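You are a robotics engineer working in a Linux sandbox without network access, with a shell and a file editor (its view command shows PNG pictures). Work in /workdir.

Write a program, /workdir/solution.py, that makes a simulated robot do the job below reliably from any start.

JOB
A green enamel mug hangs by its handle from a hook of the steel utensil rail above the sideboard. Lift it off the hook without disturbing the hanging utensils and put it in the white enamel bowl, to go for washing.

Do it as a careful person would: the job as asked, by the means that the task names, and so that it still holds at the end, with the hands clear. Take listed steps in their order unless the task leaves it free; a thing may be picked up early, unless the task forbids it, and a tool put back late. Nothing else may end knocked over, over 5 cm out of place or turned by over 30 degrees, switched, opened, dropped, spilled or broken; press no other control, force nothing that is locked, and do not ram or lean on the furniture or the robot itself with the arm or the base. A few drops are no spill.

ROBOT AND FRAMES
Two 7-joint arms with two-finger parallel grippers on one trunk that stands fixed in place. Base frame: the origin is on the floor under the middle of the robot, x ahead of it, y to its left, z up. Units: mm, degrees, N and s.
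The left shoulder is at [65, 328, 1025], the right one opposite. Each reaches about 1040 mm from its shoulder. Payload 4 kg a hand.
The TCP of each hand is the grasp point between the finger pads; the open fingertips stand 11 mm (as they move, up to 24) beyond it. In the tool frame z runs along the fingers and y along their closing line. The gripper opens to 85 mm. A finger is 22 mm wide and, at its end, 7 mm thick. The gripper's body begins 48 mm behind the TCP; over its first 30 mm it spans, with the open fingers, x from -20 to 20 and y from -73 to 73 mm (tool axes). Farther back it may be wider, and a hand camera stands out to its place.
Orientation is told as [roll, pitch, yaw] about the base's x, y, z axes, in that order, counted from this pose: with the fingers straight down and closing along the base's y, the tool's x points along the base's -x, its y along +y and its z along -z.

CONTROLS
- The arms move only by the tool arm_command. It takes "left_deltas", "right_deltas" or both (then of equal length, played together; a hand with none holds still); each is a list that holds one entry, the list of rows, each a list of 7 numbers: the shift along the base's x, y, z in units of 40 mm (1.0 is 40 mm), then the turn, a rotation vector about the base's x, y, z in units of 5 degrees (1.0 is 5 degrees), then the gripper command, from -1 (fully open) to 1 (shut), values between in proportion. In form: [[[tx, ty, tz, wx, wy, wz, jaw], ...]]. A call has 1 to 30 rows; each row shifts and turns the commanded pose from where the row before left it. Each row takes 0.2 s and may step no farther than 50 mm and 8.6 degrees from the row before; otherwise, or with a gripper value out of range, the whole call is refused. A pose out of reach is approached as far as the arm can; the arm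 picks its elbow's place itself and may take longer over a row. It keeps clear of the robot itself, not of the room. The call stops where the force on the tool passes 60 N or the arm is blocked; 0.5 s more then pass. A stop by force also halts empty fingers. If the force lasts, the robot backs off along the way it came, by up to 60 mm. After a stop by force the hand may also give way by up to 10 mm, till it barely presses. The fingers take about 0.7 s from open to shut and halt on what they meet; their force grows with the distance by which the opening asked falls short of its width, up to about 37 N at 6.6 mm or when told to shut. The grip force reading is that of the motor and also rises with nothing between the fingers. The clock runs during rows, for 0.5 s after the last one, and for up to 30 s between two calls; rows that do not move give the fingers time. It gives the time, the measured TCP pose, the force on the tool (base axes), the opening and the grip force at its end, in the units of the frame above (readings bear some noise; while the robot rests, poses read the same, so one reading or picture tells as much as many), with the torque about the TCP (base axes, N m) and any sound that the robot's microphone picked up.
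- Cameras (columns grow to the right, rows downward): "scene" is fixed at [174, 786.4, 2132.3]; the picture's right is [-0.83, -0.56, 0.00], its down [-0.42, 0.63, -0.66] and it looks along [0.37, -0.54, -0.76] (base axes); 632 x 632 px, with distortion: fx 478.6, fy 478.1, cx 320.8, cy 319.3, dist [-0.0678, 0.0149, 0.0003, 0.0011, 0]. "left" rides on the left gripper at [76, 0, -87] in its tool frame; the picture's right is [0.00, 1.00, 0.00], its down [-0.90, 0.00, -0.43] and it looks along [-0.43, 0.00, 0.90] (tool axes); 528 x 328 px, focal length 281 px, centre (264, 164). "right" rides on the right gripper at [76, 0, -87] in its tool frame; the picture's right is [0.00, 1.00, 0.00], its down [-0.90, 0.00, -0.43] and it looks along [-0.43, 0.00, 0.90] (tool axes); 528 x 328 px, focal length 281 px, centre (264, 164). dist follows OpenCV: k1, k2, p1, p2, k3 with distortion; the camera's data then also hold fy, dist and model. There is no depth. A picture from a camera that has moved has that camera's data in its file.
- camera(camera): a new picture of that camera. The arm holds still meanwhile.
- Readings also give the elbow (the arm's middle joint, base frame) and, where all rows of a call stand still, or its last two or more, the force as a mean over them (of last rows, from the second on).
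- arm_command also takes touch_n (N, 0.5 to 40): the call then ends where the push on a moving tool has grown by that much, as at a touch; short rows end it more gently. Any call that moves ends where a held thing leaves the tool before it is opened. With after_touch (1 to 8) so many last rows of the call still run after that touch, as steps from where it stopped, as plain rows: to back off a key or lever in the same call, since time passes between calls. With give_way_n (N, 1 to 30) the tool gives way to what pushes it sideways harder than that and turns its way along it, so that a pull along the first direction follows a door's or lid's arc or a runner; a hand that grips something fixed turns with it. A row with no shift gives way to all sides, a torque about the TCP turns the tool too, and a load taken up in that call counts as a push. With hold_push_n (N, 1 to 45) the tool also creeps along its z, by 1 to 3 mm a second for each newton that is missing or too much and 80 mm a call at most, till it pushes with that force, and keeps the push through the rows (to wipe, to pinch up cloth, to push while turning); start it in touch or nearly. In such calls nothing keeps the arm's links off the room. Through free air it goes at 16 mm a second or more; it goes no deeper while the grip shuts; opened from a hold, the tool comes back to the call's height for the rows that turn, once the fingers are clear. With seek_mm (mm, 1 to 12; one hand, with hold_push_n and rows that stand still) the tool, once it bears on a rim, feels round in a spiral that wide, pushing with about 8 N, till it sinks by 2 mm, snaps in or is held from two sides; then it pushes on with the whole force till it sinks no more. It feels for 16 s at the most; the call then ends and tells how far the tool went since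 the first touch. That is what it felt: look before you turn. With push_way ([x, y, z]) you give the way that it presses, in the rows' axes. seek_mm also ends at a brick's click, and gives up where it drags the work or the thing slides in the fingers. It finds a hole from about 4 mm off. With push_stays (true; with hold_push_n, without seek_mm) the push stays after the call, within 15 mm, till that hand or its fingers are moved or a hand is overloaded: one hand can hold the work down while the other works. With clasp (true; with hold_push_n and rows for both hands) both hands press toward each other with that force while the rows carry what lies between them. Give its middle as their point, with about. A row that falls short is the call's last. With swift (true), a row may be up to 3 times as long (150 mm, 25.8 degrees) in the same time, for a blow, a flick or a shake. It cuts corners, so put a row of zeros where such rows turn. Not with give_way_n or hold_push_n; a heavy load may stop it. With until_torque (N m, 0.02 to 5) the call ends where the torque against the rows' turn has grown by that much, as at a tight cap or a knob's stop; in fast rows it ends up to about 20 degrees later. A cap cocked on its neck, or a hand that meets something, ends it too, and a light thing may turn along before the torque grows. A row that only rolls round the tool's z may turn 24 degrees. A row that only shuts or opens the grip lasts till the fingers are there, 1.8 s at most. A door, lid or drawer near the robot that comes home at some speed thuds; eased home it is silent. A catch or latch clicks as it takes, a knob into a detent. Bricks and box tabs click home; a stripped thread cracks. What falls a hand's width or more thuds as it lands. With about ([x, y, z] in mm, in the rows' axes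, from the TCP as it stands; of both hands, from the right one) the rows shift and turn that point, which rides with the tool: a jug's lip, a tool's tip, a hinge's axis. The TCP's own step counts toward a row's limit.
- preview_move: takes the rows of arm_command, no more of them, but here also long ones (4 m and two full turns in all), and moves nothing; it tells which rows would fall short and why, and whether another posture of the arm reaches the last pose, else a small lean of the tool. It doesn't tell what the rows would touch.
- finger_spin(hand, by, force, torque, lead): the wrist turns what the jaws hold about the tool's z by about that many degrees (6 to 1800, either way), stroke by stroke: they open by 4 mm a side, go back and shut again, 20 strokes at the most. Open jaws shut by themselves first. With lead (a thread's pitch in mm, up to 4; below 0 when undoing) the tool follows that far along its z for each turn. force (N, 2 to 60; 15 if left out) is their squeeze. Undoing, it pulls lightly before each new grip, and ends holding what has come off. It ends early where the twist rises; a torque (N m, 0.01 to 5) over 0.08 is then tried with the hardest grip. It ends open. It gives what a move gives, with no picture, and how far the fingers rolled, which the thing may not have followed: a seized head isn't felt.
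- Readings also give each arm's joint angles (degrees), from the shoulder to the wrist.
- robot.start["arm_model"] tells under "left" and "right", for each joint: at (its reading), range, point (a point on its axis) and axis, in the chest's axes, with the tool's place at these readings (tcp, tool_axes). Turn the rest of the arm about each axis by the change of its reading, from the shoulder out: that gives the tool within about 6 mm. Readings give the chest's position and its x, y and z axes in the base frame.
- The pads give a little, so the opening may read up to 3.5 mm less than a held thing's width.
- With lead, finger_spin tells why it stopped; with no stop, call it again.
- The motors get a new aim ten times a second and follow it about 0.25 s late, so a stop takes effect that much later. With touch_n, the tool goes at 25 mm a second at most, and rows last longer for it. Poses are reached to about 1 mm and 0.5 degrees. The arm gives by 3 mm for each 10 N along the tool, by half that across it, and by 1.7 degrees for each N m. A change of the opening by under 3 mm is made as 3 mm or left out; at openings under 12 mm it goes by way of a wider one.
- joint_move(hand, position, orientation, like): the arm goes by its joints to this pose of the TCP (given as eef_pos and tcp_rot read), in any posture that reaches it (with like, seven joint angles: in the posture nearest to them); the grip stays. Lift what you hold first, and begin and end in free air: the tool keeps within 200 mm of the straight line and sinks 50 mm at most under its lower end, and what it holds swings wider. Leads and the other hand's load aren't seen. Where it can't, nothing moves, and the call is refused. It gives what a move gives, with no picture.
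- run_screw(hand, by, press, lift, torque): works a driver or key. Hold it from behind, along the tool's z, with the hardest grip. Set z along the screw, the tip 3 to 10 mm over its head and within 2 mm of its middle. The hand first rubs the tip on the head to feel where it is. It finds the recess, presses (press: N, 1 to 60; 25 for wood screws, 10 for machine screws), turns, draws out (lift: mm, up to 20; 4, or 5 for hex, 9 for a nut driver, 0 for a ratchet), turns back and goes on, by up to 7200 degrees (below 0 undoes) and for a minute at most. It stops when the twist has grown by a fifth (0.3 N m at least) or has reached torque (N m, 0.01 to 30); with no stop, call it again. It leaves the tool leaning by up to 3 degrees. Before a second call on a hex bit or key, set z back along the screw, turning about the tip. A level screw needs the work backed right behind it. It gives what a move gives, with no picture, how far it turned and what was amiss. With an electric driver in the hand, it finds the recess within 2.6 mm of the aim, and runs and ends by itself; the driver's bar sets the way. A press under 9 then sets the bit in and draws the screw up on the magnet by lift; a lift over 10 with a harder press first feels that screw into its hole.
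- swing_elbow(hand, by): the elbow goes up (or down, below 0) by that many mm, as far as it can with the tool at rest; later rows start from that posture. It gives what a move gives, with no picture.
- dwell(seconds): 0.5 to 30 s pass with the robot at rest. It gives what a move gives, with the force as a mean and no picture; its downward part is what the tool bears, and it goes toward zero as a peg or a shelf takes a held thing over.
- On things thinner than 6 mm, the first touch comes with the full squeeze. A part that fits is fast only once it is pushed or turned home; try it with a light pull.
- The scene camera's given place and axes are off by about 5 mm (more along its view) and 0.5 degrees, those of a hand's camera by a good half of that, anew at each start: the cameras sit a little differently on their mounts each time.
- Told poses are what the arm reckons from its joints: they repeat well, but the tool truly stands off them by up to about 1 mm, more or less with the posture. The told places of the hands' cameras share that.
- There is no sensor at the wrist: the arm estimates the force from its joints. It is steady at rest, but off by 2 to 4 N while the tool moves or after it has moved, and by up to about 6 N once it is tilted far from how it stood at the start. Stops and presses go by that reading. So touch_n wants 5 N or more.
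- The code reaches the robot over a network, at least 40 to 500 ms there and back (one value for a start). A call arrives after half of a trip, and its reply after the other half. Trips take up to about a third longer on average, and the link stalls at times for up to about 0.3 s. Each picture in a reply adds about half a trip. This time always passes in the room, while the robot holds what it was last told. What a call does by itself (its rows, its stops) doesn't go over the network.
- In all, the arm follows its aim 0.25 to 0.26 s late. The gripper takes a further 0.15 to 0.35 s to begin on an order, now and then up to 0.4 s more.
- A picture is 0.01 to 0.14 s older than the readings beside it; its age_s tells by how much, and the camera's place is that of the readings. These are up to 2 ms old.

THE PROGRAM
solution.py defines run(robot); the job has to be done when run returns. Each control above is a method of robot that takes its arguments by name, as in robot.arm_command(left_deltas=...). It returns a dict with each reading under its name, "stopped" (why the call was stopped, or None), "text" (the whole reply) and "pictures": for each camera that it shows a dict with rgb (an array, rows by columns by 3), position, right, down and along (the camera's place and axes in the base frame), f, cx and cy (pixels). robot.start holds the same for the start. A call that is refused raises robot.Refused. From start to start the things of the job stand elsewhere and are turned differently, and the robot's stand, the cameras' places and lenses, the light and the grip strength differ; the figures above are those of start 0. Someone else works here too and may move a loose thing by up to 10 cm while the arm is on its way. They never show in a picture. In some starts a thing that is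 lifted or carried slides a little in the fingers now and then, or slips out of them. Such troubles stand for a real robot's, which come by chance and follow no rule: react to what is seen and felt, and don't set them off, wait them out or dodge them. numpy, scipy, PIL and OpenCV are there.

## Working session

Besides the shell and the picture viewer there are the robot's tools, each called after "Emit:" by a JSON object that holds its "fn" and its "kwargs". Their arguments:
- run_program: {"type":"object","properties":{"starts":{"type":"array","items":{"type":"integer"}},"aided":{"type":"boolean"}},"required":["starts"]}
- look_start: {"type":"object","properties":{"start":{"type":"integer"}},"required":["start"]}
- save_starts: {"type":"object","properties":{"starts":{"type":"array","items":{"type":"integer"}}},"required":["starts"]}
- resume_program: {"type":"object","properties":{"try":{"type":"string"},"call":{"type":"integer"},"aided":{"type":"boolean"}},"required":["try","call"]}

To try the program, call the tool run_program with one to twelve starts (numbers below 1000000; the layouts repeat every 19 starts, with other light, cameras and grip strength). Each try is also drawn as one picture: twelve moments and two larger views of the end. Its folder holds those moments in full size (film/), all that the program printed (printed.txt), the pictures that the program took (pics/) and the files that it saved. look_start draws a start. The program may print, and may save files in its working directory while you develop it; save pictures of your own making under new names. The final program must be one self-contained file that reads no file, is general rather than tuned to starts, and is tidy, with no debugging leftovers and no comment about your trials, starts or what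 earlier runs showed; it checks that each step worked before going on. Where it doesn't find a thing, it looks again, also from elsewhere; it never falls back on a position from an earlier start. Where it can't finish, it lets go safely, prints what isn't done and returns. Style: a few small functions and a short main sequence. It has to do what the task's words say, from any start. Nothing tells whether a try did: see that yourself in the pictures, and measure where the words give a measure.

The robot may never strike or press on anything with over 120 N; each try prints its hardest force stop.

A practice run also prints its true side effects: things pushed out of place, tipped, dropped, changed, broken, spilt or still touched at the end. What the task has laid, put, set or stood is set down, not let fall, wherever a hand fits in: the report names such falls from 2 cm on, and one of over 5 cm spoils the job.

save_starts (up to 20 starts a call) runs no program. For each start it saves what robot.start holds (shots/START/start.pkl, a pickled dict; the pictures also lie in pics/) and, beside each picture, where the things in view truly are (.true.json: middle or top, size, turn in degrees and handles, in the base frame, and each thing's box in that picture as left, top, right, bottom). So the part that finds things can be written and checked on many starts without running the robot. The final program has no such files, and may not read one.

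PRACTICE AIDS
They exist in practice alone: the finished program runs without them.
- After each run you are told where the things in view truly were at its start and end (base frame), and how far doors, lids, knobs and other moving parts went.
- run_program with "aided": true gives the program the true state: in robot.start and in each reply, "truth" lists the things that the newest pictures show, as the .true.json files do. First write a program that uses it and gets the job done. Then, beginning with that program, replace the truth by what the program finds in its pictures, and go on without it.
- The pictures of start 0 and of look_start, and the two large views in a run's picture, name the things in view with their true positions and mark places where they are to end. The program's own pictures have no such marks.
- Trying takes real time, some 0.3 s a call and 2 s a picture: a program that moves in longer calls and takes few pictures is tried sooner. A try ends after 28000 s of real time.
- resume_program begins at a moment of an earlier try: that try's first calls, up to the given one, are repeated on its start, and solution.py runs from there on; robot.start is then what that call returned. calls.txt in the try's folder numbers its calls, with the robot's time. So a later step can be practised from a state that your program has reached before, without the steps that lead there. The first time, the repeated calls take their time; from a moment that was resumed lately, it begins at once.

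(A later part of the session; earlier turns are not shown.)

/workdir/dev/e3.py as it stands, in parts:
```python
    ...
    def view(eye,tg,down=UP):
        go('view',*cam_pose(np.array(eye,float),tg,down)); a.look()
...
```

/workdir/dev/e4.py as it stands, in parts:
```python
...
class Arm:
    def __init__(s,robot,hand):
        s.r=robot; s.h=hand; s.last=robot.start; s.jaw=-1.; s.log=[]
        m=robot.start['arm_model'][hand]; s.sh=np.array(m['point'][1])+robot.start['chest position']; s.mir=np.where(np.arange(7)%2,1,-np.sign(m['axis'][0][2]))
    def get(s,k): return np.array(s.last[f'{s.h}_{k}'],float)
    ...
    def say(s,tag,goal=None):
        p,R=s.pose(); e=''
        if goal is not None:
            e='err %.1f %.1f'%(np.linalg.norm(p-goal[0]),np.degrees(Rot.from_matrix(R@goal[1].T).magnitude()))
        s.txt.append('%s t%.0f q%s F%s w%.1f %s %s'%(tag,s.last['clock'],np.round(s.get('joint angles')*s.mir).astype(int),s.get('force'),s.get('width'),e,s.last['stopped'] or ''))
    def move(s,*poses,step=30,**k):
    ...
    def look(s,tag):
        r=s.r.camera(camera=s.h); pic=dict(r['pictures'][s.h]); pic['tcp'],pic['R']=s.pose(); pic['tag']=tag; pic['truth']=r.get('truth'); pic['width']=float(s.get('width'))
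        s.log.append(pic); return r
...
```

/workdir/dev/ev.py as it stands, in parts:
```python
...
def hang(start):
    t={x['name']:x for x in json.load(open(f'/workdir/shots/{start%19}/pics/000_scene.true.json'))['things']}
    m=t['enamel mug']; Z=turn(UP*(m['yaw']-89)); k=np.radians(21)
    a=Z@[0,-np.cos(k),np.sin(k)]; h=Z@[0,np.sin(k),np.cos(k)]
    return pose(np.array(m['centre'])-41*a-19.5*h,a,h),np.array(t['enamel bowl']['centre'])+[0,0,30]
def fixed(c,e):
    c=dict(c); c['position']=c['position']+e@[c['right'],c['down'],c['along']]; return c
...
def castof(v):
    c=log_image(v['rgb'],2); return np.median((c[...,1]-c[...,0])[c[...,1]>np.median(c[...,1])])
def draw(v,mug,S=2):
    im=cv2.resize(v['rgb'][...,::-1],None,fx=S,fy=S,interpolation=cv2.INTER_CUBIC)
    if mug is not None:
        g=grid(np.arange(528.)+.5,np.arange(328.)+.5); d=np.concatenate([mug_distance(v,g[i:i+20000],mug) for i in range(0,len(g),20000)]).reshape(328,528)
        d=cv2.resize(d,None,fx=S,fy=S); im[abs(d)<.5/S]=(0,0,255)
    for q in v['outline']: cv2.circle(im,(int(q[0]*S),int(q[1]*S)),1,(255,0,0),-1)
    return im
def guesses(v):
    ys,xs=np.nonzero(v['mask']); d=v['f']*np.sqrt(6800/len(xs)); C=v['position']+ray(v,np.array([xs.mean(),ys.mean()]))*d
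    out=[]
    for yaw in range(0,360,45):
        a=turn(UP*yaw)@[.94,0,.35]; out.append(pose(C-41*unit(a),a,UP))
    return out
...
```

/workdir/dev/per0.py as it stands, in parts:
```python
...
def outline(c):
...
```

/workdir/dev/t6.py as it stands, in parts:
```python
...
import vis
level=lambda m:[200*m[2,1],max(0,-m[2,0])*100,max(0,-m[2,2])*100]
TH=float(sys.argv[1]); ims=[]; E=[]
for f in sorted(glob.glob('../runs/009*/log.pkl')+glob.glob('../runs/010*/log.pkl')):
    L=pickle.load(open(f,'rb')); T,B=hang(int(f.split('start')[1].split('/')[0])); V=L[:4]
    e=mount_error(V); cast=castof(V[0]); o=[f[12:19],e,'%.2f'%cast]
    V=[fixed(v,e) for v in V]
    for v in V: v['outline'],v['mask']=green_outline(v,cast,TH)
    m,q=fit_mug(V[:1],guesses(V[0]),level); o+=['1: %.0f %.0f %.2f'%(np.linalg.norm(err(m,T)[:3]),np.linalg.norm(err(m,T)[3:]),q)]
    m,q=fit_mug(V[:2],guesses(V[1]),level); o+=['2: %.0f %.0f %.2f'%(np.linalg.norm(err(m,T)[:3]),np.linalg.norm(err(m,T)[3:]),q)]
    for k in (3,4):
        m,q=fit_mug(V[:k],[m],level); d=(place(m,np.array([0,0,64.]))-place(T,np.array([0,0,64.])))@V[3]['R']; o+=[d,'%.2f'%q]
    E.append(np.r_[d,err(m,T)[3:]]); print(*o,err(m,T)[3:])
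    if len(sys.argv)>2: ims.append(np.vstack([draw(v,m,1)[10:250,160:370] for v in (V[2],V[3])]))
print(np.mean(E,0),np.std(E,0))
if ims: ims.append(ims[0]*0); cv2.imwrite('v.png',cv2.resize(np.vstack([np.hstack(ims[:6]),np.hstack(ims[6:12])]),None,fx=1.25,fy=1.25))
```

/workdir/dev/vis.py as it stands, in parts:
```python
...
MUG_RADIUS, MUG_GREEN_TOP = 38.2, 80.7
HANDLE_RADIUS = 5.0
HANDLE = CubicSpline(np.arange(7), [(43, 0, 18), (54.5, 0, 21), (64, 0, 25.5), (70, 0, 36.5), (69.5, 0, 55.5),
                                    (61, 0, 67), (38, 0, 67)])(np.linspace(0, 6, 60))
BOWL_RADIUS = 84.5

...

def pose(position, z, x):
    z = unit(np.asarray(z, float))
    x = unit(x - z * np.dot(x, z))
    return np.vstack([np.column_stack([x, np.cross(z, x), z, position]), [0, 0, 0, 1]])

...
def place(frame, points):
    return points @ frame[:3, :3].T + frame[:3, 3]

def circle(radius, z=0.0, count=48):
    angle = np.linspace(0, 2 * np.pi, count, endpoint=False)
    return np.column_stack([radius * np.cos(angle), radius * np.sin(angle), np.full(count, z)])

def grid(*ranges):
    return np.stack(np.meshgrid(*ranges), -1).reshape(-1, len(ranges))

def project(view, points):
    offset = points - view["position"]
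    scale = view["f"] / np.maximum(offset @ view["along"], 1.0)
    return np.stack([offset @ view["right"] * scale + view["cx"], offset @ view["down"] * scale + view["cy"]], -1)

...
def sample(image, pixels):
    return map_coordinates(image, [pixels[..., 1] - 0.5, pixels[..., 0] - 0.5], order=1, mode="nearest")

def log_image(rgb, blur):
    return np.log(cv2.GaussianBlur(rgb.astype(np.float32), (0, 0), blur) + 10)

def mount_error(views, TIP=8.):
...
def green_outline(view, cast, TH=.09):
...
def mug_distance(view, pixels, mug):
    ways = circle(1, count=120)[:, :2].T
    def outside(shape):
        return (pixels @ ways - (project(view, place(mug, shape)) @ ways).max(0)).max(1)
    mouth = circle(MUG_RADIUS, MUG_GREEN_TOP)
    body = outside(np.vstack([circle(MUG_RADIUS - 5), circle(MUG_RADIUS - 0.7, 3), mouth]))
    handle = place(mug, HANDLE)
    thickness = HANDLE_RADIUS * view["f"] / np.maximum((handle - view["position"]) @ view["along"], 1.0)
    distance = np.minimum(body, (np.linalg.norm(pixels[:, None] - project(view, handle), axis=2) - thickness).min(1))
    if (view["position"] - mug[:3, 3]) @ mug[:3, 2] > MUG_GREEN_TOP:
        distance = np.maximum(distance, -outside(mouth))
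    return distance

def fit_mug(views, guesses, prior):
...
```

View /workdir/dev/v.png

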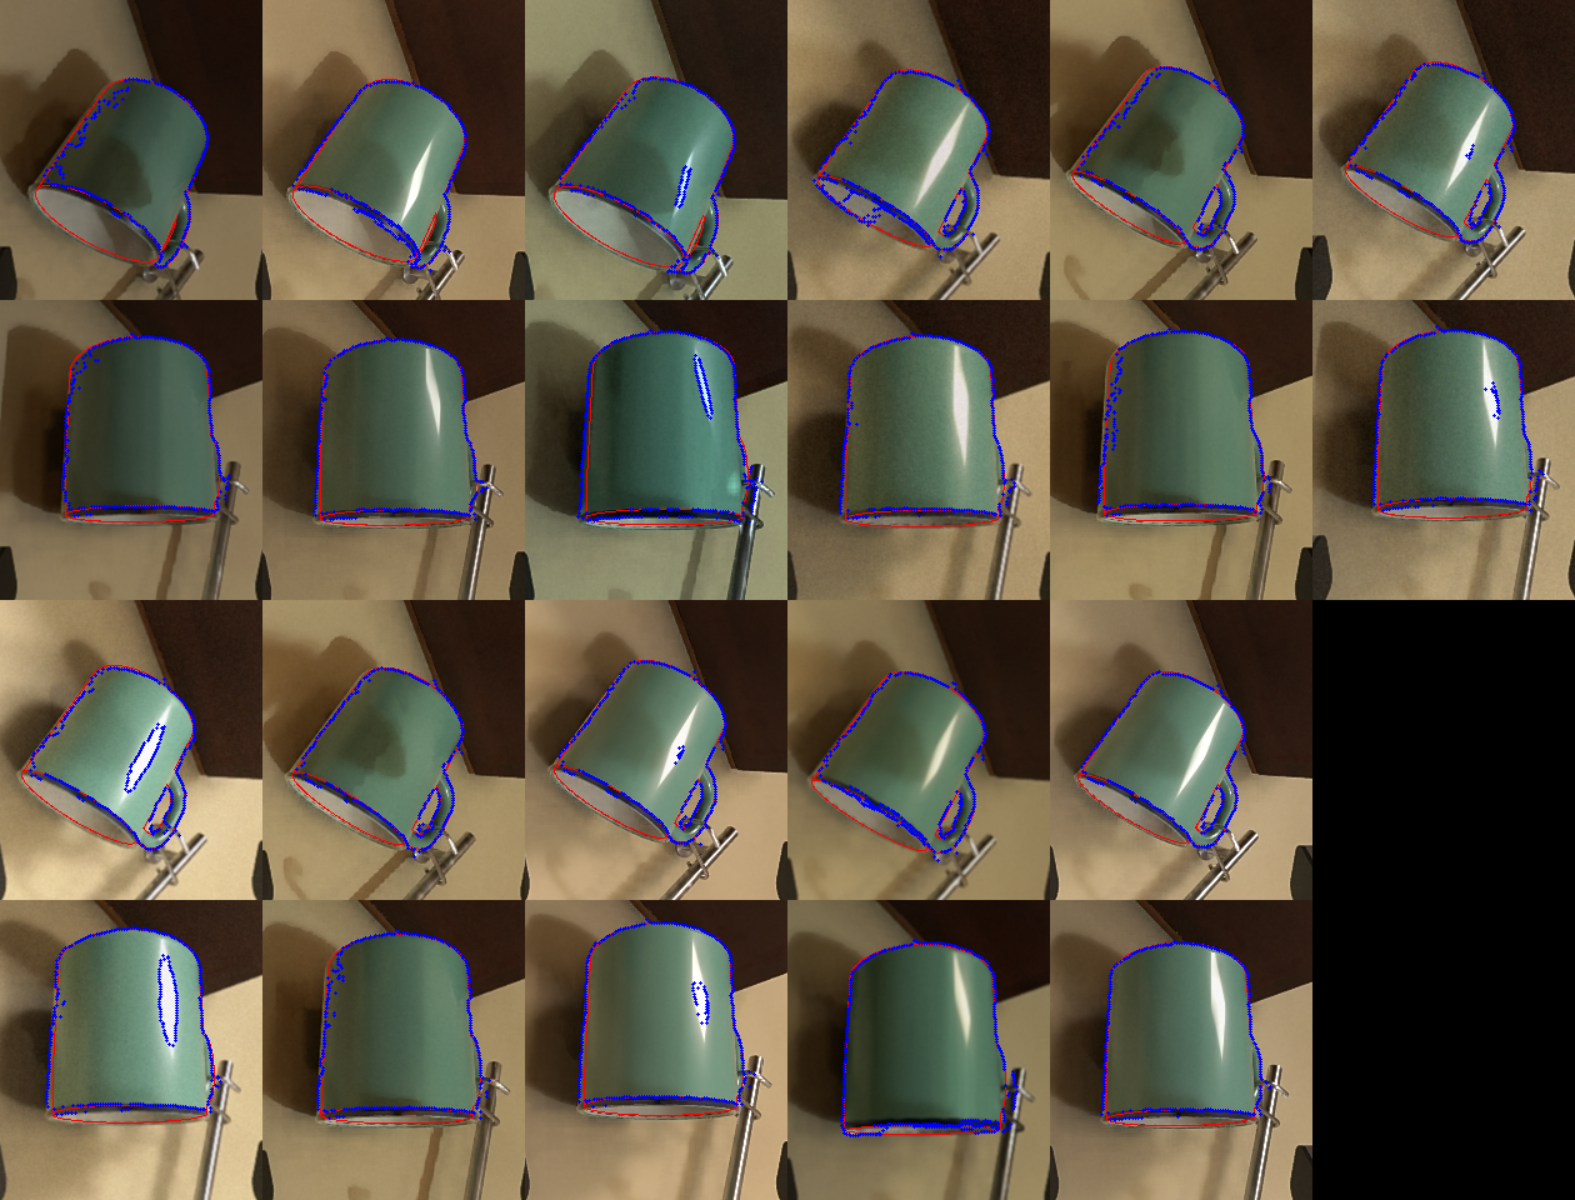

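```bash
cd /workdir/dev; cat >> vis.py <<'E'

def rim_score(view, centres, gap, hidden=None):
    blue = log_image(view["rgb"][..., 2], gap / 3)
    inner, outer = (project(view, centres[:, None] + circle(BOWL_RADIUS + g)) for g in (-gap, gap))
    seen = ((outer > 1) & (outer < np.array(blue.shape[::-1]) - 1)).all(-1)
    if hidden is not None: seen &= sample(hidden, inner) < 0.5
    contrast = np.clip(sample(blue, inner) - sample(blue, outer), -0.3, 0.7) / 0.7
    return (contrast * seen).sum(1) / np.maximum(seen.sum(1), 24)

def find_bowl(view, centres, hidden=None):
    scores, found = rim_score(view, centres, 9, hidden), []
    for _ in range(3):
        centre = centres[scores.argmax()]
        scores[np.linalg.norm(project(view, centres) - project(view, centre), axis=1) < 40] = -1
        for gap, step in ((6, 3), (3, 1.5), (1.5, 0.6)):
            near = centre + step * grid(*[np.arange(-5, 6)] * 3)
            centre = near[rim_score(view, near, gap, hidden).argmax()]
        found.append((rim_score(view, centre[None], 4, hidden)[0], centre))
    return sorted(found, key=lambda f: -f[0])
E
cat > t7.py <<'E'
from ev import *
TH=float(sys.argv[1]); ims=[]; E={'side':[],'low':[]}
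def tr(v,name):
    t=v['truth']; t=t['things'] if isinstance(t,dict) else t; return [x for x in t if x['name']==name][0]
for f in sorted(glob.glob('../runs/010*/log.pkl')):
    L=pickle.load(open(f,'rb')); T,B=hang(int(f.split('start')[1].split('/')[0])); V=L[:4]; D={v['tag']:v for v in L}
    e=mount_error(V); cast=castof(V[0]); o=[f[12:19]]
    tool=lambda v:np.vstack([np.column_stack([v['R'],v['tcp']]),[0,0,0,1]])
    held=np.linalg.inv(tool(D['grip']))@T; r=[]
    for tag in('side','low'):
        v=fixed(D[tag],e); v['outline'],v['mask']=green_outline(v,cast,TH); g=tool(v)@held
        m,q=fit_mug([v],[g],lambda m:np.r_[(np.linalg.inv(g)@m-np.eye(4))[:3,0]*30,(np.linalg.inv(tool(v))@m)[1,2:]*[100,1]])
        t=tr(v,'enamel mug'); d=(place(m,np.array([19.5,0,41]))-t['centre'])@v['R']; o+=[tag,d,'tilt %.1f/%d q%.2f'%(np.degrees(np.arccos(m[2,2])),t['tilt'],q)]
        g2=grid(np.arange(528.)+.5,np.arange(328.)+.5); hid=np.float32(cv2.dilate(v['mask'],np.ones((9,9))))
        rs=find_bowl(v,B+np.c_[grid(*[np.arange(-120,121,6.)]*2),np.zeros(41*41)],hid); o+=[rs[0][1]-B,'%.2f %.2f |'%(rs[0][0],rs[1][0])]; E[tag].append(rs[0][1]-B)
        im=draw(v,m,1)
        for p in project(v,rs[0][1]+circle(BOWL_RADIUS)): cv2.circle(im,(int(p[0]),int(p[1])),1,(0,255,255),-1)
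        r.append(im)
    print(*o); ims.append(np.vstack(r))
for k in E: print(k,np.mean(E[k],0),np.std(E[k],0))
cv2.imwrite('v.png',cv2.resize(np.vstack([np.hstack(ims[:4]),np.hstack(ims[4:8])]),None,fx=.75,fy=.75,interpolation=cv2.INTER_AREA))
E
python t7.py .16
```

```text
start18 side [-1.4 -1.7 -3. ] tilt 28.6/34 q0.43 [-2.7 -3.3  3.3] 0.97 0.46 | low [-0.7 -1.1 -1.5] tilt 3.9/1 q0.27 [0.3 0.  0. ] 0.52 0.52 |
start23 side [-1.5  0.9 -4.6] tilt 26.5/32 q0.38 [-1.5 -3.   4.2] 0.95 0.30 | low [ 0.7  0.6 16.3] tilt 5.0/3 q0.28 [ 0.9 -0.6 -0.6] 0.40 0.40 |
start29 side [-2.6 -0.9 -0.8] tilt 37.9/43 q0.43 [ 0.  -6.   5.7] 0.95 0.48 | low [0.2 0.1 1. ] tilt 9.5/7 q0.27 [ 0.9 -6.3  1.2] 0.48 0.44 |
start3/ side [-2.   1.3 -2.3] tilt 30.9/35 q0.42 [ 2.4 -1.5  2.7] 0.92 0.54 | low [-1.8  0.4  1.8] tilt 1.3/1 q0.25 [-0.6 -4.5  2.4] 0.45 0.44 |
start31 side [-0.1 -0.  -3.7] tilt 32.1/36 q0.57 [ -2.1 -11.1   8.7] 1.00 0.26 | low [ 4.   1.5 10.3] tilt 9.3/1 q0.27 [ 0.   2.1 -1.5] 0.51 0.41 |
start49 side [-3.   1.3 -2.3] tilt 32.5/35 q0.52 [ 0.  -3.   6.6] 1.00 0.29 | low [-2.6  0.7 -2.9] tilt 3.2/2 q0.32 [-1.2  6.   0. ] 0.46 0.46 |
start5/ side [-0.2 -0.3  0.2] tilt 30.3/33 q0.60 [-1.5 -3.6  3.3] 0.95 0.63 | low [ 0.1  2.4 -0.2] tilt 7.0/4 q0.73 [-2.7 -7.5  1.5] 0.54 0.43 |
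start9/ side [-0.1  1.4 -2.9] tilt 32.0/35 q0.59 [-1.5 -4.5  4.8] 0.96 0.21 | low [-0.8  0.9 -2.1] tilt 3.4/0 q0.31 [-51.6  69.    1.5] 0.46 0.33 |
side [-0.9 -4.5  4.9] [1.5 2.8 1.9]
low [-6.8  7.3  0.6] [17.  23.7  1.2]
```

View /workdir/dev/v.png

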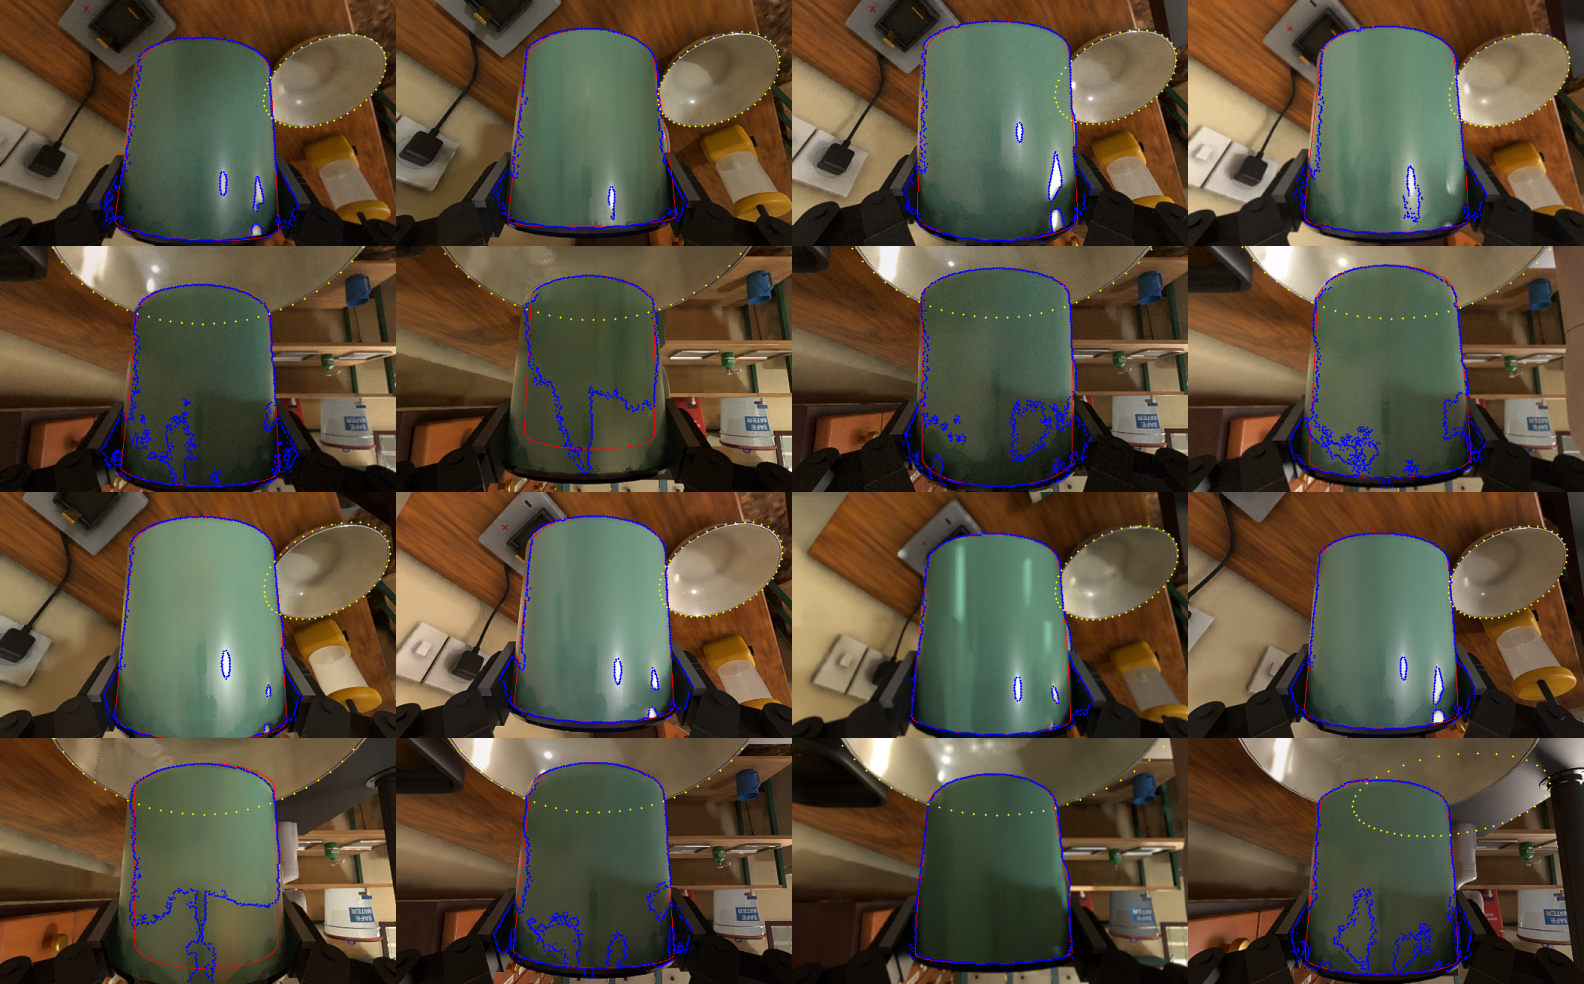

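```bash
cd /workdir/dev; cat > t8.py <<'E'
from ev import *
import vis
def tr(v,name):
    t=v['truth']; t=t['things'] if isinstance(t,dict) else t; return [x for x in t if x['name']==name][0]
tool=lambda v:np.vstack([np.column_stack([v['R'],v['tcp']]),[0,0,0,1]])
RUNS=[]
for f in sorted(glob.glob('../runs/010*/log.pkl')):
    L=pickle.load(open(f,'rb')); st=int(f.split('start')[1].split('/')[0]); T,B=hang(st); B=np.array(tr(L[-1],'enamel bowl')['centre'])+[0,0,30]
    RUNS.append((L,T,B,mount_error(L[:4]),castof(L[0]),{v['tag']:v for v in L}))
def score(view, centres, gap, hidden=None):
    blue = cv2.GaussianBlur(np.float32(view["rgb"][..., 2]),(0,0), gap / 3)
    inner, outer = (project(view, centres[:, None] + circle(vis.BOWL_RADIUS + g)) for g in (-gap, gap))
    seen = ((outer > 1) & (outer < np.array(blue.shape[::-1]) - 1)).all(-1)
    if hidden is not None: seen &= sample(hidden, inner) < 0.5
    a,b=sample(blue, inner),sample(blue, outer)
    contrast = np.clip((a-b)/(a+20)*2.2,-.4,1)
    return (contrast * seen).sum(1) / np.maximum(seen.sum(1), 24)
for name,fn in(('log',vis.rim_score),('rel',score)):
  vis.rim_score=fn
  for R in (84.5,85.5):
    vis.BOWL_RADIUS=R; E=[]
    for L,T,B,e,cast,D in RUNS:
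        r=[]
        for tag in('side','top'):
            v=fixed(D[tag],e); hid=np.float32(cv2.dilate(green_outline(v,cast,.14)[1],np.ones((9,9)))) if tag=='side' else None
            rs=vis.find_bowl(v,B+np.c_[grid(*[np.arange(-120,121,6.)]*2),np.zeros(41*41)],hid); r+=[*(rs[0][1]-B),rs[0][0]*10]
        E.append(r)
    print(name,R,np.mean(E,0),np.std(E,0))
for TH in (.08,.11,.14):
    E=[]
    for L,T,B,e,cast,D in RUNS:
        held=np.linalg.inv(tool(D['grip']))@T
        v=fixed(D['side'],e); v['outline'],v['mask']=green_outline(v,cast,TH); g=tool(v)@held
        m,q=fit_mug([v],[g],lambda m:np.r_[(np.linalg.inv(g)@m-np.eye(4))[:3,0]*5,(np.linalg.inv(tool(v))@m)[1,2:]*[100,1]])
        t=tr(v,'enamel mug'); d=(place(m,np.array([19.5,0,41]))-t['centre'])@v['R']; E.append([*d,np.degrees(np.arccos(m[2,2]))-t['tilt'],q*10])
    print(TH,np.mean(E,0),np.std(E,0))
E
python t8.py
```

```text
log 84.5 [-0.6 -4.8  5.   9.6 -0.9  0.3  3.5  9.1] [1.5 2.7 1.8 0.2 0.9 1.3 0.9 0.2]
log 85.5 [-0.6 -1.4  1.5  9.5 -0.6  0.1  0.   9.1] [1.4 3.5 2.5 0.2 1.1 1.3 1.  0.2]
rel 84.5 [-0.7 -4.4  4.6  9.6 -0.9  0.3  3.5  9.2] [1.6 2.9 2.1 0.2 0.9 1.2 0.8 0.2]
rel 85.5 [-0.8 -1.2  1.4  9.6 -0.7  0.2  0.3  9.2] [1.5 3.1 2.3 0.2 1.1 1.3 1.  0.2]
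0.08 [-0.5  0.9 -5.9 -6.9  4.3] [1.9 2.2 3.  1.6 0.8]
0.11 [-0.8  0.5 -3.7 -4.7  5.3] [2.4 1.5 2.3 1.6 0.9]
0.14 [-1.5 -0.4 -2.6 -4.2  5.2] [1.8 2.3 1.9 1.3 0.7]
```

```bash
cd /workdir/dev; python - <<'E'
s=open('vis.py').read()
s=s.replace("mouth = circle(MUG_RADIUS, MUG_GREEN_TOP)","mouth = circle(SH[2], SH[3])").replace("circle(MUG_RADIUS - 5), circle(MUG_RADIUS - 0.7, 3)","circle(SH[0]), circle(SH[1], 3)").replace("HANDLE_RADIUS = 5.0","HANDLE_RADIUS = 5.0; SH=[33.2,37.5,38.2,80.7]").replace("BOWL_RADIUS = 84.5","BOWL_RADIUS = 85.5")
open('vis.py','w').write(s)
s=open('t8.py').read()
s=s[:s.index('def score')]+'''
level=lambda m:[200*m[2,1],max(0,-m[2,0])*100,max(0,-m[2,2])*100]
P=[]
for L,T,B,e,cast,D in RUNS:
    V=[fixed(v,e) for v in L[:4]]; v=fixed(D['side'],e)
    for w in V: w['outline'],w['mask']=green_outline(w,cast,.11)
    v['outline'],v['mask']=green_outline(v,cast,.12); P.append((V,v,T,np.linalg.inv(tool(D['grip']))@T))
for sh in ([33.2,37.5,38.2,80.7],[33,37.5,39,80.7],[34,37.5,39,79.5],[32,36.8,39,80],[34,38,39.5,80.7],[35,37,39.5,79.5],[35,37.5,38.5,79]):
    vis.SH[:]=sh; E=[];H=[]
    for V,v,T,held in P:
        m,q=fit_mug(V,[T],level); H.append([*(place(m,np.array([0,0,64.]))-place(T,np.array([0,0,64.])))@V[3]['R'],q*10])
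        g=tool(v)@held
        m,q=fit_mug([v],[g],lambda m:np.r_[(np.linalg.inv(g)@m-np.eye(4))[:3,0]*5,(np.linalg.inv(tool(v))@m)[1,2:]*[100,1]])
        t=tr(v,'enamel mug'); d=(place(m,np.array([19.5,0,41]))-t['centre'])@v['R']; E.append([*d,np.degrees(np.arccos(m[2,2]))-t['tilt'],q*10])
    print(sh,'hang',np.mean(H,0),np.std(H,0)[:3],'hand',np.mean(E,0),np.std(E,0)[:4])
'''
open('t9.py','w').write(s)
E
python t9.py
```

```text
[33.2, 37.5, 38.2, 80.7] hang [ 0.6  1.4 -1.2  7.2] [1.  0.4 1.2] hand [-0.1  1.5 -4.8 -4.9  5.3] [1.7 1.5 2.2 1.5]
[33, 37.5, 39, 80.7] hang [ 0.5  1.1 -0.8  7.3] [1.  0.6 1.3] hand [-1.4 -0.2 -2.4 -4.5  5. ] [1.7 1.5 1.4 1.6]
[34, 37.5, 39, 79.5] hang [ 0.   1.  -1.3  7.3] [1.  0.6 1.1] hand [-1.1  0.6 -4.5 -4.6  4.8] [1.5 0.9 1.2 1.6]
[32, 36.8, 39, 80] hang [ 0.8  1.2 -2.1  7.2] [1.  0.6 1.6] hand [-0.3 -0.1 -2.5 -2.7  5.2] [1.6 1.6 2.  0.9]
[34, 38, 39.5, 80.7] hang [0.  1.  0.2 7.4] [1.  0.7 1.3] hand [-1.8 -0.2 -1.6 -4.2  4.9] [0.8 1.2 0.7 1.3]
[35, 37, 39.5, 79.5] hang [-0.4  1.1 -0.5  7.3] [1.  0.6 1.3] hand [-0.7  1.1 -3.8 -3.3  4.7] [2.7 2.1 2.4 1.3]
[35, 37.5, 38.5, 79] hang [-0.5  1.1 -1.1  7.2] [1.  0.6 1.2] hand [-0.9  1.1 -5.4 -4.4  4.9] [2.3 1.5 2.8 2.5]
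```

```bash
cd /workdir/dev; sed -i 's/^for sh in .*/for sh in ([32,37,40,81],[32,37.3,40,81.7],[33,37.5,40.3,81],[31,36.8,39.6,81],[32,37.5,39.6,82],[30,37,40,82]):/' t9.py; python t9.py
```

```text
[32, 37, 40, 81] hang [ 0.7  1.1 -0.4  7.3] [1.  0.7 1.7] hand [-0.   1.  -2.2 -2.9  5. ] [1.7 1.5 2.  1.8]
[32, 37.3, 40, 81.7] hang [0.6 1.  0.4 7.4] [1.  0.7 1.6] hand [-0.1  0.4 -0.2 -1.9  5.3] [2.2 2.8 2.3 1.4]
[33, 37.5, 40.3, 81] hang [0.3 1.  0.4 7.3] [1.  0.8 1.7] hand [-1.1 -0.7 -0.5 -2.8  5.1] [2.4 3.  2.6 1.3]
[31, 36.8, 39.6, 81] hang [ 0.9  1.1 -0.9  7.3] [1.  0.6 1.7] hand [-0.2  0.  -1.  -2.3  5.1] [1.4 1.3 1.7 1.1]
[32, 37.5, 39.6, 82] hang [0.7 1.  0.5 7.4] [1.  0.7 1.4] hand [-1.3 -0.6  0.2 -3.5  5. ] [2.  2.1 1.7 1.1]
[30, 37, 40, 82] hang [0.9 1.1 0.3 7.3] [1.  0.7 1.6] hand [-0.6 -0.   0.  -2.8  4.9] [2.2 2.1 1.9 2.2]
```

```bash
cd /workdir; cat > solution.py <<'E'
"""Lift the green enamel mug off its hook and stand it in the white enamel bowl.

Poses are 4 x 4 frames in the robot's base frame (mm, degrees). The mug's frame lies in the middle of
its base, z toward the mouth, x toward the handle. The bowl's frame lies in the middle of its rim,
z up, x toward the wall.
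"""
import cv2
import numpy as np
from scipy.interpolate import CubicSpline
from scipy.ndimage import map_coordinates
from scipy.optimize import least_squares
from scipy.spatial.transform import Rotation

UP = np.array([0.0, 0.0, 1.0])
OPEN, SHUT = -1.0, 1.0
FINGERS_DOWN = np.diag([-1.0, 1.0, -1.0])
CAMERA_AT = np.array([76.3, 0.0, -86.5])
CAMERA_AXES = np.array([[0, -0.903, -0.43], [1, 0, 0], [0, -0.43, 0.903]])
FINGER_CORNERS = np.array([[11, 49.5, 8], [11, 42.5, 8], [-11, 42.5, 8], [-11, 42.5, -24]])

MUG_RINGS = ((32.0, 0.0), (37.2, 3.0), (39.6, 81.5))  # radius and height of foot, lower wall and mouth
MUG_MIDDLE, MUG_SIDE_AREA = np.array([0, 0, 41.0]), 6800.0
HANDLE = CubicSpline(range(7), [(43, 0, 18), (54.5, 0, 21), (64, 0, 25.5), (70, 0, 36.5),
                                (69.5, 0, 55.5), (61, 0, 67), (38, 0, 67)])(np.linspace(0, 6, 60))
HANDLE_RADIUS = 5.0
BOWL_RADIUS, BOWL_DEPTH = 85.5, 55.0

# The fingers close across the body, this high above the base; the hand leans toward the mouth, so
# that it stays over the bowl's rim when the mug stands inside.
GRIP_HEIGHT, GRIP_LEAN = 64.0, 35.0
# The way of the handle's top off the hook: outward, upward, and the mug's swing away from the wall.
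OFF_THE_HOOK = ((2, 6, 3), (5, 13, 7), (10, 17, 10), (14, 19.5, 11), (18, 21.5, 11), (22, 23, 11),
                (30, 24, 11), (50, 24, 11))


class Setback(Exception):
    """A step did not work."""


# ---------------------------------------------------------------- geometry

def unit(vector):
    return vector / np.linalg.norm(vector, axis=-1, keepdims=True)


def turn(rotvec):
    return Rotation.from_rotvec(rotvec, degrees=True).as_matrix()


def frame(origin, z, x):
    """The frame with this z axis whose x axis is nearest to x."""
    z = unit(np.asarray(z, float))
    x = unit(x - z * np.dot(x, z))
    return np.vstack([np.column_stack([x, np.cross(z, x), z, origin]), [0, 0, 0, 1]])


def place(pose, points):
    return np.asarray(points) @ pose[:3, :3].T + pose[:3, 3]


def moved(pose, shift=0.0, rotvec=(0, 0, 0), about=(0, 0, 0)):
    """The pose turned about a point (given in its own frame) and shifted."""
    result = pose.copy()
    result[:3, :3] = turn(rotvec) @ pose[:3, :3]
    result[:3, 3] += place(pose, about) - place(result, about) + shift
    return result


def difference(start, goal):
    rotation = Rotation.from_matrix(goal[:3, :3] @ start[:3, :3].T)
    return goal[:3, 3] - start[:3, 3], rotation.as_rotvec(degrees=True)


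def circle(radius, height=0.0, count=48):
    angle = np.linspace(0, 2 * np.pi, count, endpoint=False)
    return np.column_stack([radius * np.cos(angle), radius * np.sin(angle), np.full(count, height)])


def grid(*ranges):
    return np.stack(np.meshgrid(*ranges), -1).reshape(-1, len(ranges))


def camera_pose(eye, target, down):
    """The tool pose that aims the hand's camera from eye at target."""
    camera = frame(eye, target - eye, np.cross(down, target - eye))
    return camera @ np.linalg.inv(frame(CAMERA_AT, CAMERA_AXES[:, 2], CAMERA_AXES[:, 0]))


def hand_pose(origin, heading, pitch):
    """The tool pose with the fingers along a heading and pitched down, the camera underneath."""
    axes = turn(UP * heading) @ turn([0, pitch, 0])
    return frame(origin, axes[:, 0], -axes[:, 2])


def grasp_pose(mug, side):
    """The tool pose that takes the mug from a side (a direction square to its axis)."""
    axis, lean = mug[:3, 2], np.radians(GRIP_LEAN)
    return frame(place(mug, [0, 0, GRIP_HEIGHT]), -side * np.cos(lean) - axis * np.sin(lean), -axis)


# ---------------------------------------------------------------- robot

class Arm:
    """One arm with its gripper and camera."""

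    def __init__(self, robot, hand):
        self.robot, self.hand, self.state, self.jaw = robot, hand, robot.start, OPEN
        self.model = robot.start["arm_model"][hand]
        self.shoulder = np.add(self.model["point"][1], robot.start["chest position"])
        self.mount_error, self.colour_cast = np.zeros(3), 0.0

    def read(self, name):
        return np.array(self.state[f"{self.hand}_{name}"], float)

    def pose(self):
        axes = Rotation.from_euler("xyz", self.read("tcp_rot"), degrees=True).as_matrix() @ FINGERS_DOWN
        return frame(self.read("eef_pos"), axes[:, 2], axes[:, 0])

    def move(self, *goals, step=30.0, **options):
        """Goes straight through the goals; tells whether it came to the last without a stop."""
        rows = []
        for start, goal in zip((self.pose(), *goals), goals):
            shift, rotvec = difference(start, goal)
            count = 1 + int(max(np.linalg.norm(shift) / step, np.linalg.norm(rotvec) / 6))
            rows += [[*(shift / count / 40).tolist(), *(rotvec / count / 5).tolist(), self.jaw]] * count
        for first in range(0, len(rows), 30):
            self.state = self.robot.arm_command(**{f"{self.hand}_deltas": [rows[first:first + 30]]}, **options)
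            if self.state["stopped"]:
                return False
        return np.linalg.norm(difference(self.pose(), goals[-1]), axis=1).max() < 4

    def grip(self, jaw):
        self.jaw = jaw
        self.move(*[self.pose()] * 3)

    def holds_mug(self):
        return self.jaw == SHUT and 68 < self.read("width") < 83

    def look(self):
        return View(self, self.robot.camera(camera=self.hand)["pictures"][self.hand])


def unwind_wrist(arm):
    """Rolls the hand round so that the last joint has room for turning the camera underneath."""
    start, way = arm.pose(), np.array(arm.model["axis"][6])
    roll = -120 * np.sign(arm.model["axis"][0][2]) - arm.read("joint angles")[6]
    if abs(roll) > 90:
        arm.move(*[moved(start, rotvec=way * roll * part / 4) for part in (1, 2, 3, 4)])


def let_go(arm):
    """Opens the fingers and draws them back."""
    arm.grip(OPEN)
    arm.move(moved(arm.pose(), -80 * arm.pose()[:3, 2]))


# ---------------------------------------------------------------- seeing

class View:
    """A picture of a hand's camera."""

    def __init__(self, arm, picture):
        self.arm, self.rgb, self.told_eye = arm, picture["rgb"], np.array(picture["position"])
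        self.axes = np.column_stack([picture["right"], picture["down"], picture["along"]])
        self.focal, self.centre = picture["f"], np.array([picture["cx"], picture["cy"]])
        self.size = np.array(self.rgb.shape[1::-1])

    def eye(self):
        return self.told_eye + self.axes @ self.arm.mount_error

    def scale(self, points):
        """Pixels per mm at these points."""
        return self.focal / np.maximum((points - self.eye()) @ self.axes[:, 2], 1.0)

    def project(self, points):
        return (points - self.eye()) @ self.axes[:, :2] * self.scale(points)[..., None] + self.centre

    def ray(self, pixels):
        return self.axes[:, 2] + (pixels - self.centre) / self.focal @ self.axes[:, :2].T


def sample(image, pixels):
    return map_coordinates(image, [pixels[..., 1] - 0.5, pixels[..., 0] - 0.5], order=1, mode="nearest")


def log_image(image, blur):
    return np.log(cv2.GaussianBlur(np.float32(image), (0, 0), blur) + 10)


def calibrate(arm, views):
    """Takes the camera's colour cast from the wall, and its true place from the open fingers' outline."""
    colour = log_image(views[0].rgb, 2)
    arm.colour_cast = np.median((colour[..., 1] - colour[..., 0])[colour[..., 1] > np.median(colour[..., 1])])
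    edge = np.linspace(FINGER_CORNERS[:-1], FINGER_CORNERS[1:], 10)[1:-1].reshape(-1, 3)
    edge = (np.vstack([edge, edge * [1, -1, 1]]) - CAMERA_AT) @ CAMERA_AXES
    outward = np.tile([[0, -1], [-0.98, -0.18], [-0.92, 0.4]], (8, 1))
    outward = np.vstack([outward, outward * [-1, 1]])
    brightest, error = np.max([view.rgb.mean(2) for view in views], 0), np.zeros(3)
    for step in (1.2, 0.5, 0.2):
        light, errors = log_image(brightest, 0.4 + 1.5 * step), error + step * grid(*[range(-8, 9)] * 3)
        points = edge - errors[:, None]
        pixels = points[..., :2] / points[..., 2:] * views[0].focal + views[0].centre
        error = errors[(sample(light, pixels + outward) - sample(light, pixels - outward)).sum(1).argmax()]
    arm.mount_error = error


def green_patch(view, least=0.11):
    """The mask of the largest green patch; it is empty where there is none to speak of."""
    red, green, blue = log_image(view.rgb, 0.7).transpose(2, 0, 1)
    mask = np.uint8((green - red > view.arm.colour_cast + least) & (green > blue))
    _, labels, stats, _ = cv2.connectedComponentsWithStats(cv2.morphologyEx(mask, cv2.MORPH_OPEN, np.ones((3, 3))))
    areas = stats[:, cv2.CC_STAT_AREA] * (np.arange(len(stats)) > 0)
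    return np.uint8((labels == areas.argmax()) & (areas.max() > 400))


def patch_middle(mask):
    return np.argwhere(mask).mean(0)[::-1] + 0.5


def green_outline(view):
    """The green patch's edge, each point moved out to the sharpest change in colour and brightness."""
    mask, colour = green_patch(view), log_image(view.rgb, 0.7)
    contours, _ = cv2.findContours(mask, cv2.RETR_LIST, cv2.CHAIN_APPROX_NONE)
    points = np.vstack([np.empty((0, 2))] + [c[::2, 0] + 0.5 for c in contours if len(c) > 20])
    points = points[((points > 2) & (points < view.size - 2)).all(1)]
    slopes = np.gradient(cv2.GaussianBlur(np.float32(mask), (0, 0), 2.0))[::-1]
    outward = -unit(np.column_stack([sample(slope, points) for slope in slopes]) + 1e-9)[:, None]
    lines = points[:, None] + np.arange(-2, 5, 0.25)[:, None] * outward
    green, light = (sample(image, lines - 0.6 * outward) - sample(image, lines + 0.6 * outward)
                    for image in (colour[..., 1] - colour[..., 0], colour.mean(2)))
    return lines[np.arange(len(lines)), (green + 0.6 * abs(light)).argmax(1)]


def off_mug(view, pixels, mug):
    """How many pixels these lie outside the green part of a mug at that pose (below 0: inside)."""
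    ways = circle(1, count=120)[:, :2].T

    def outside(points):
        return (pixels @ ways - (view.project(place(mug, points)) @ ways).max(0)).max(1)

    rings, handle = [circle(*ring) for ring in MUG_RINGS], place(mug, HANDLE)
    off_handle = np.linalg.norm(pixels[:, None] - view.project(handle), axis=2) - HANDLE_RADIUS * view.scale(handle)
    distance = np.minimum(outside(np.vstack(rings)), off_handle.min(1))
    mouth_shows = (view.eye() - mug[:3, 3]) @ mug[:3, 2] > MUG_RINGS[-1][1]
    return np.maximum(distance, -outside(rings[-1])) if mouth_shows else distance


def fit_mug(views, guesses, rule):
    """The pose that fits the outlines best while rule(pose) stays near zero, and the share that fits."""
    outlines = [green_outline(view) for view in views]
    if not all(len(outline) for outline in outlines):
        return guesses[0], 0.0

    def misses(mug):
        return np.concatenate([off_mug(view, outline, mug) for view, outline in zip(views, outlines)])

    def refine(guess, tolerance):
        def residuals(change):
            mug = moved(guess, change[:3], change[3:], MUG_MIDDLE)
            miss = misses(mug) / tolerance
            return np.r_[np.sign(miss) * np.sqrt(np.log1p(miss ** 2)), rule(mug)]
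        fit = least_squares(residuals, np.zeros(6), x_scale=10, max_nfev=20, ftol=1e-3)
        return fit.cost, moved(guess, fit.x[:3], fit.x[3:], MUG_MIDDLE)

    rough = sorted((refine(guess, 3.0) for guess in guesses), key=lambda fit: fit[0])[:3]
    mug = min((refine(guess, 0.8) for _, guess in rough), key=lambda fit: fit[0])[1]
    return mug, np.mean(abs(misses(mug)) < 1.5)


def hanging(mug):
    """A hanging mug has its handle straight above its axis and its mouth tipped up."""
    return 100 * np.array([2 * mug[2, 1], min(mug[2, 0], 0), min(mug[2, 2], 0)])


def rim_score(view, centres, gap, hidden):
    """How well level circles about these centres run along an edge that is white on the inside."""
    blue = log_image(view.rgb[..., 2], gap / 3)
    inner, outer = (view.project(centres[:, None] + circle(BOWL_RADIUS + side)) for side in (-gap, gap))
    seen = ((outer > 1) & (outer < view.size - 1)).all(-1) & (sample(hidden, inner) == 0)
    contrast = np.clip(sample(blue, inner) - sample(blue, outer), -0.3, 0.7) / 0.7
    return (contrast * seen).sum(1) / np.maximum(seen.sum(1), 24)


def find_rim(view, centres):
    """The middle of the bowl's rim near one of the centres, and its score; a held mug hides part of it."""
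    hidden = cv2.dilate(green_patch(view, 0.16), np.ones((9, 9))) * view.arm.holds_mug()
    scores, found = rim_score(view, centres, 9, hidden), []
    for _ in range(3):
        centre = centres[scores.argmax()]
        scores[np.linalg.norm(view.project(centres) - view.project(centre), axis=1) < 40] = -1
        for gap, step in ((6, 3.0), (3, 1.5), (1.5, 0.6)):
            near = centre + step * grid(*[range(-5, 6)] * 3)
            centre = near[rim_score(view, near, gap, hidden).argmax()]
        found.append((centre, rim_score(view, centre[None], 4, hidden)[0]))
    return max(found, key=lambda rim: rim[1])


# ---------------------------------------------------------------- steps

def find_bowl(arms):
    """Looks down with each hand, then from higher up and to the sides; gives the arm over the bowl."""
    starts = [arm.pose() for arm in arms]
    for rise, yaw in ((0, 0), (120, 0), (120, 40), (120, -40)):
        for arm, start in zip(arms, starts):
            if rise:
                arm.move(moved(start, UP * rise, UP * yaw))
            view = arm.look()
            rays = view.ray(grid(range(0, view.size[0], 8), range(-24, view.size[1], 8)))
            rays = rays[rays[:, 2] < -0.3]
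            centres = [view.eye() - rays / rays[:, 2:] * drop for drop in np.geomspace(170, 520, 14) + rise]
            centre, score = find_rim(view, np.vstack(centres))
            print("bowl", arm.hand, centre.round(1), round(score, 2))  #DBG
            if score > 0.75:
                return arm, frame(centre, UP, np.array([1.0, 0, 0]))
    raise Setback("the bowl was not found")


def find_hanging_mug(arm):
    """Looks up ahead, then to the sides, and measures a green thing within reach from a second place."""
    eye, tilted = arm.shoulder + [260, -80, 290], [0, -0.5, 1]
    for heading in (0, -30, 30):
        arm.move(camera_pose(eye, eye + turn(UP * heading) @ [400, 10, 310], tilted))
        views = [arm.look()]
        calibrate(arm, views)
        mask = green_patch(views[0])
        if mask.sum() < MUG_SIDE_AREA * (views[0].focal / 800) ** 2:
            continue
        middle = eye + views[0].ray(patch_middle(mask)) * views[0].focal * np.sqrt(MUG_SIDE_AREA / mask.sum())
        arm.move(camera_pose(eye + [50, -100, 60], middle + 35 * UP, tilted))
        views.append(arm.look())
        calibrate(arm, views)
        axes = unit(circle(1, 0.4, 8))
        mug, share = fit_mug(views, [frame(middle - MUG_MIDDLE[2] * axis, axis, UP) for axis in axes], hanging)
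        print("mug", mug[:3, 3].round(1), round(share, 2))  #DBG
        if share > 0.6:
            return mug, views
    raise Setback("the mug was not found")


def away_from_wall(arm, mug):
    out = unit(mug[:3, 1] * [1, 1, 0])
    return out * np.sign(out @ (arm.shoulder - mug[:3, 3]))


def hook_grasp(arm, mug):
    """From below and in front, so that the fingers miss both the wall and the handle."""
    return grasp_pose(mug, unit(0.72 * away_from_wall(arm, mug) - 0.69 * mug[:3, 0]))


def close_in(arm, mug, views):
    """Measures the mug again from nearer, last with the open fingers right in front of it."""
    out, middle, mouthward = away_from_wall(arm, mug), place(mug, MUG_MIDDLE), unit(mug[:3, 2] * [1, 1, 0])
    for near in (False, True):
        grasp = hook_grasp(arm, mug)
        arm.move(moved(grasp, -80 * grasp[:3, 2]) if near else
                 camera_pose(middle + 180 * out + 110 * mouthward - 70 * UP, middle + 25 * UP, UP + 0.6 * mouthward))
        views.append(arm.look())
        calibrate(arm, views)
        mug, share = fit_mug(views, [mug], hanging)
        print("mug", mug[:3, 3].round(1), round(share, 2), arm.mount_error.round(1))  #DBG
        if share < 0.45:
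            raise Setback("the mug could not be measured")
    return mug


def take_hold(arm, grasp):
    if not (arm.move(moved(grasp, -70 * grasp[:3, 2])) and arm.move(grasp, touch_n=8)):
        raise Setback("the fingers did not get round the mug")
    arm.grip(SHUT)
    if not arm.holds_mug():
        raise Setback("the fingers missed the mug")


def unhook(arm, mug):
    """Lifts the handle over the hook's tip; where it catches, goes back and tries another height."""
    start, out = arm.pose(), away_from_wall(arm, mug)
    top = place(np.linalg.inv(start) @ mug, HANDLE[place(mug, HANDLE)[:, 2].argmax()])
    for stretch in (1.0, 1.17, 0.87, 1.34):
        way = [moved(start, out * outward + UP * upward * stretch, np.cross(out, UP) * swing, top)
               for outward, upward, swing in OFF_THE_HOOK]
        if arm.move(*way, touch_n=9):
            arm.move(moved(way[-1], 90 * out - 40 * UP))
            return
        print("caught", (place(arm.pose(), top) - place(start, top)).round(1), arm.state["text"][:600])  #DBG
        if not arm.holds_mug():
            raise Setback("the mug slipped out at the hook")
        reached = np.argmin([np.linalg.norm(place(pose, top) - place(arm.pose(), top)) for pose in way])
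        arm.move(*way[:reached][::-1], start)
    raise Setback("the handle did not come off the hook")


def look_again(view, bowl):
    """Updates the bowl's place from a view; gives how far it has moved, or None where it isn't seen."""
    centre, score = find_rim(view, place(bowl, grid(range(-132, 133, 6), range(-132, 133, 6), [0])))
    print("rim", centre.round(1), round(score, 2))  #DBG
    if score < 0.72:
        return None
    shift, bowl[:3, 3] = np.linalg.norm(centre - bowl[:3, 3]), centre
    return shift


def mug_in_hand(view, held):
    """The mug's pose in the tool's frame; it may have slid and tipped between the pads."""
    tool = view.arm.pose()

    def between_pads(mug):
        now = np.linalg.inv(tool) @ mug
        return np.r_[100 * now[1, 2], now[1, 3], 100 * (now[1, 0] - held[1, 0]), 5 * (now[:3, 2] - held[:3, 2])]

    mug, share = fit_mug([view], [tool @ held], between_pads)
    print("held", (np.linalg.inv(tool) @ mug - held)[:3, 3].round(1), round(np.degrees(np.arcsin(-(np.linalg.inv(tool) @ mug)[2, 2])), 1), round(share, 2))  #DBG
    return np.linalg.inv(tool) @ mug if share > 0.3 else held


def standing_pose(bowl, held):
    """The tool pose that stands the held mug in the bowl, with room for the handle."""
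    tool = bowl @ hand_pose([0, 0, 0], 90, np.clip(np.degrees(np.arcsin(-held[2, 2])), 30, 60))
    mug = tool @ held
    return moved(tool, place(bowl, [0, 0, -BOWL_DEPTH]) - 6 * mug[:3, 0] - mug[:3, 3])


def bowl_is_below(arm, bowl):
    view = arm.look()
    hidden = np.uint8(off_mug_mask(view)) if False else cv2.dilate(green_patch(view, 0.16), np.ones((9, 9)))
    score = rim_score(view, place(bowl, grid(*[range(-9, 10, 3)] * 3)), 4, hidden).max()
    print("below", round(score, 2))  #DBG
    return score > 0.25


def put_in_bowl(arm, bowl, held):
    """Finds the bowl beside the held mug, checks it once more from just above, and lowers to a touch."""
    for x, y in ((90, -190), (90, -190), (170, -190), (30, -130), (90, -190)):
        arm.move(bowl @ hand_pose([x, y, 210], 52, 70))
        if not arm.holds_mug():
            raise Setback("the mug slipped out on the way")
        view = arm.look()
        shift = look_again(view, bowl)
        if shift is None or shift > 25:
            continue
        held = mug_in_hand(view, held)
        standing = standing_pose(bowl, held)
        above = moved(standing, 85 * UP)
        if arm.move(above) and bowl_is_below(arm, bowl) and arm.move(moved(standing, 15 * UP), touch_n=8):
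            break
        arm.move(above)
    else:
        standing = standing_pose(bowl, held)
        arm.move(moved(standing, 85 * UP))
    arm.move(moved(standing, -15 * UP), step=3, touch_n=5)
    print("touch", (arm.pose() - standing)[2, 3].round(1), arm.read("width"))  #DBG


def mug_is_in_bowl(arm, bowl):
    """Looks from above whether a good patch of green lies well inside the rim."""
    arm.move(bowl @ hand_pose([0, -50, 180], 90, 90))
    view = arm.look()
    mask = green_patch(view, 0.18)
    if look_again(view, bowl) is None or not mask.any():
        return False
    ray = view.ray(patch_middle(mask))
    spot = view.eye() + ray * (bowl[2, 3] - view.eye()[2]) / ray[2]
    print("green", mask.sum(), (spot - bowl[:3, 3]).round(1))  #DBG
    return np.linalg.norm(spot - bowl[:3, 3]) < 0.8 * BOWL_RADIUS


def run(robot):
    try:
        arm, bowl = find_bowl([Arm(robot, "left"), Arm(robot, "right")])
        unwind_wrist(arm)
        for _ in range(3):
            mug, views = find_hanging_mug(arm)
            try:
                mug = close_in(arm, mug, views)
                bowl = frame(bowl[:3, 3], UP, -away_from_wall(arm, mug))
                take_hold(arm, hook_grasp(arm, mug))
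                held = np.linalg.inv(arm.pose()) @ mug
                unhook(arm, mug)
                put_in_bowl(arm, bowl, held)
            except Setback as setback:
                print(f"Trying again: {setback}.")
            let_go(arm)
            if mug_is_in_bowl(arm, bowl):
                print("Done: the mug is in the bowl.")
                return
        raise Setback("three attempts failed")
    except Setback as setback:
        print(f"Not done, the mug is not in the bowl: {setback}.")
E
sed -i 's/np.uint8(off_mug_mask(view)) if False else //' solution.py; python -c "import solution"; cp solution.py dev/s1.py
```

```text
(no output)
```

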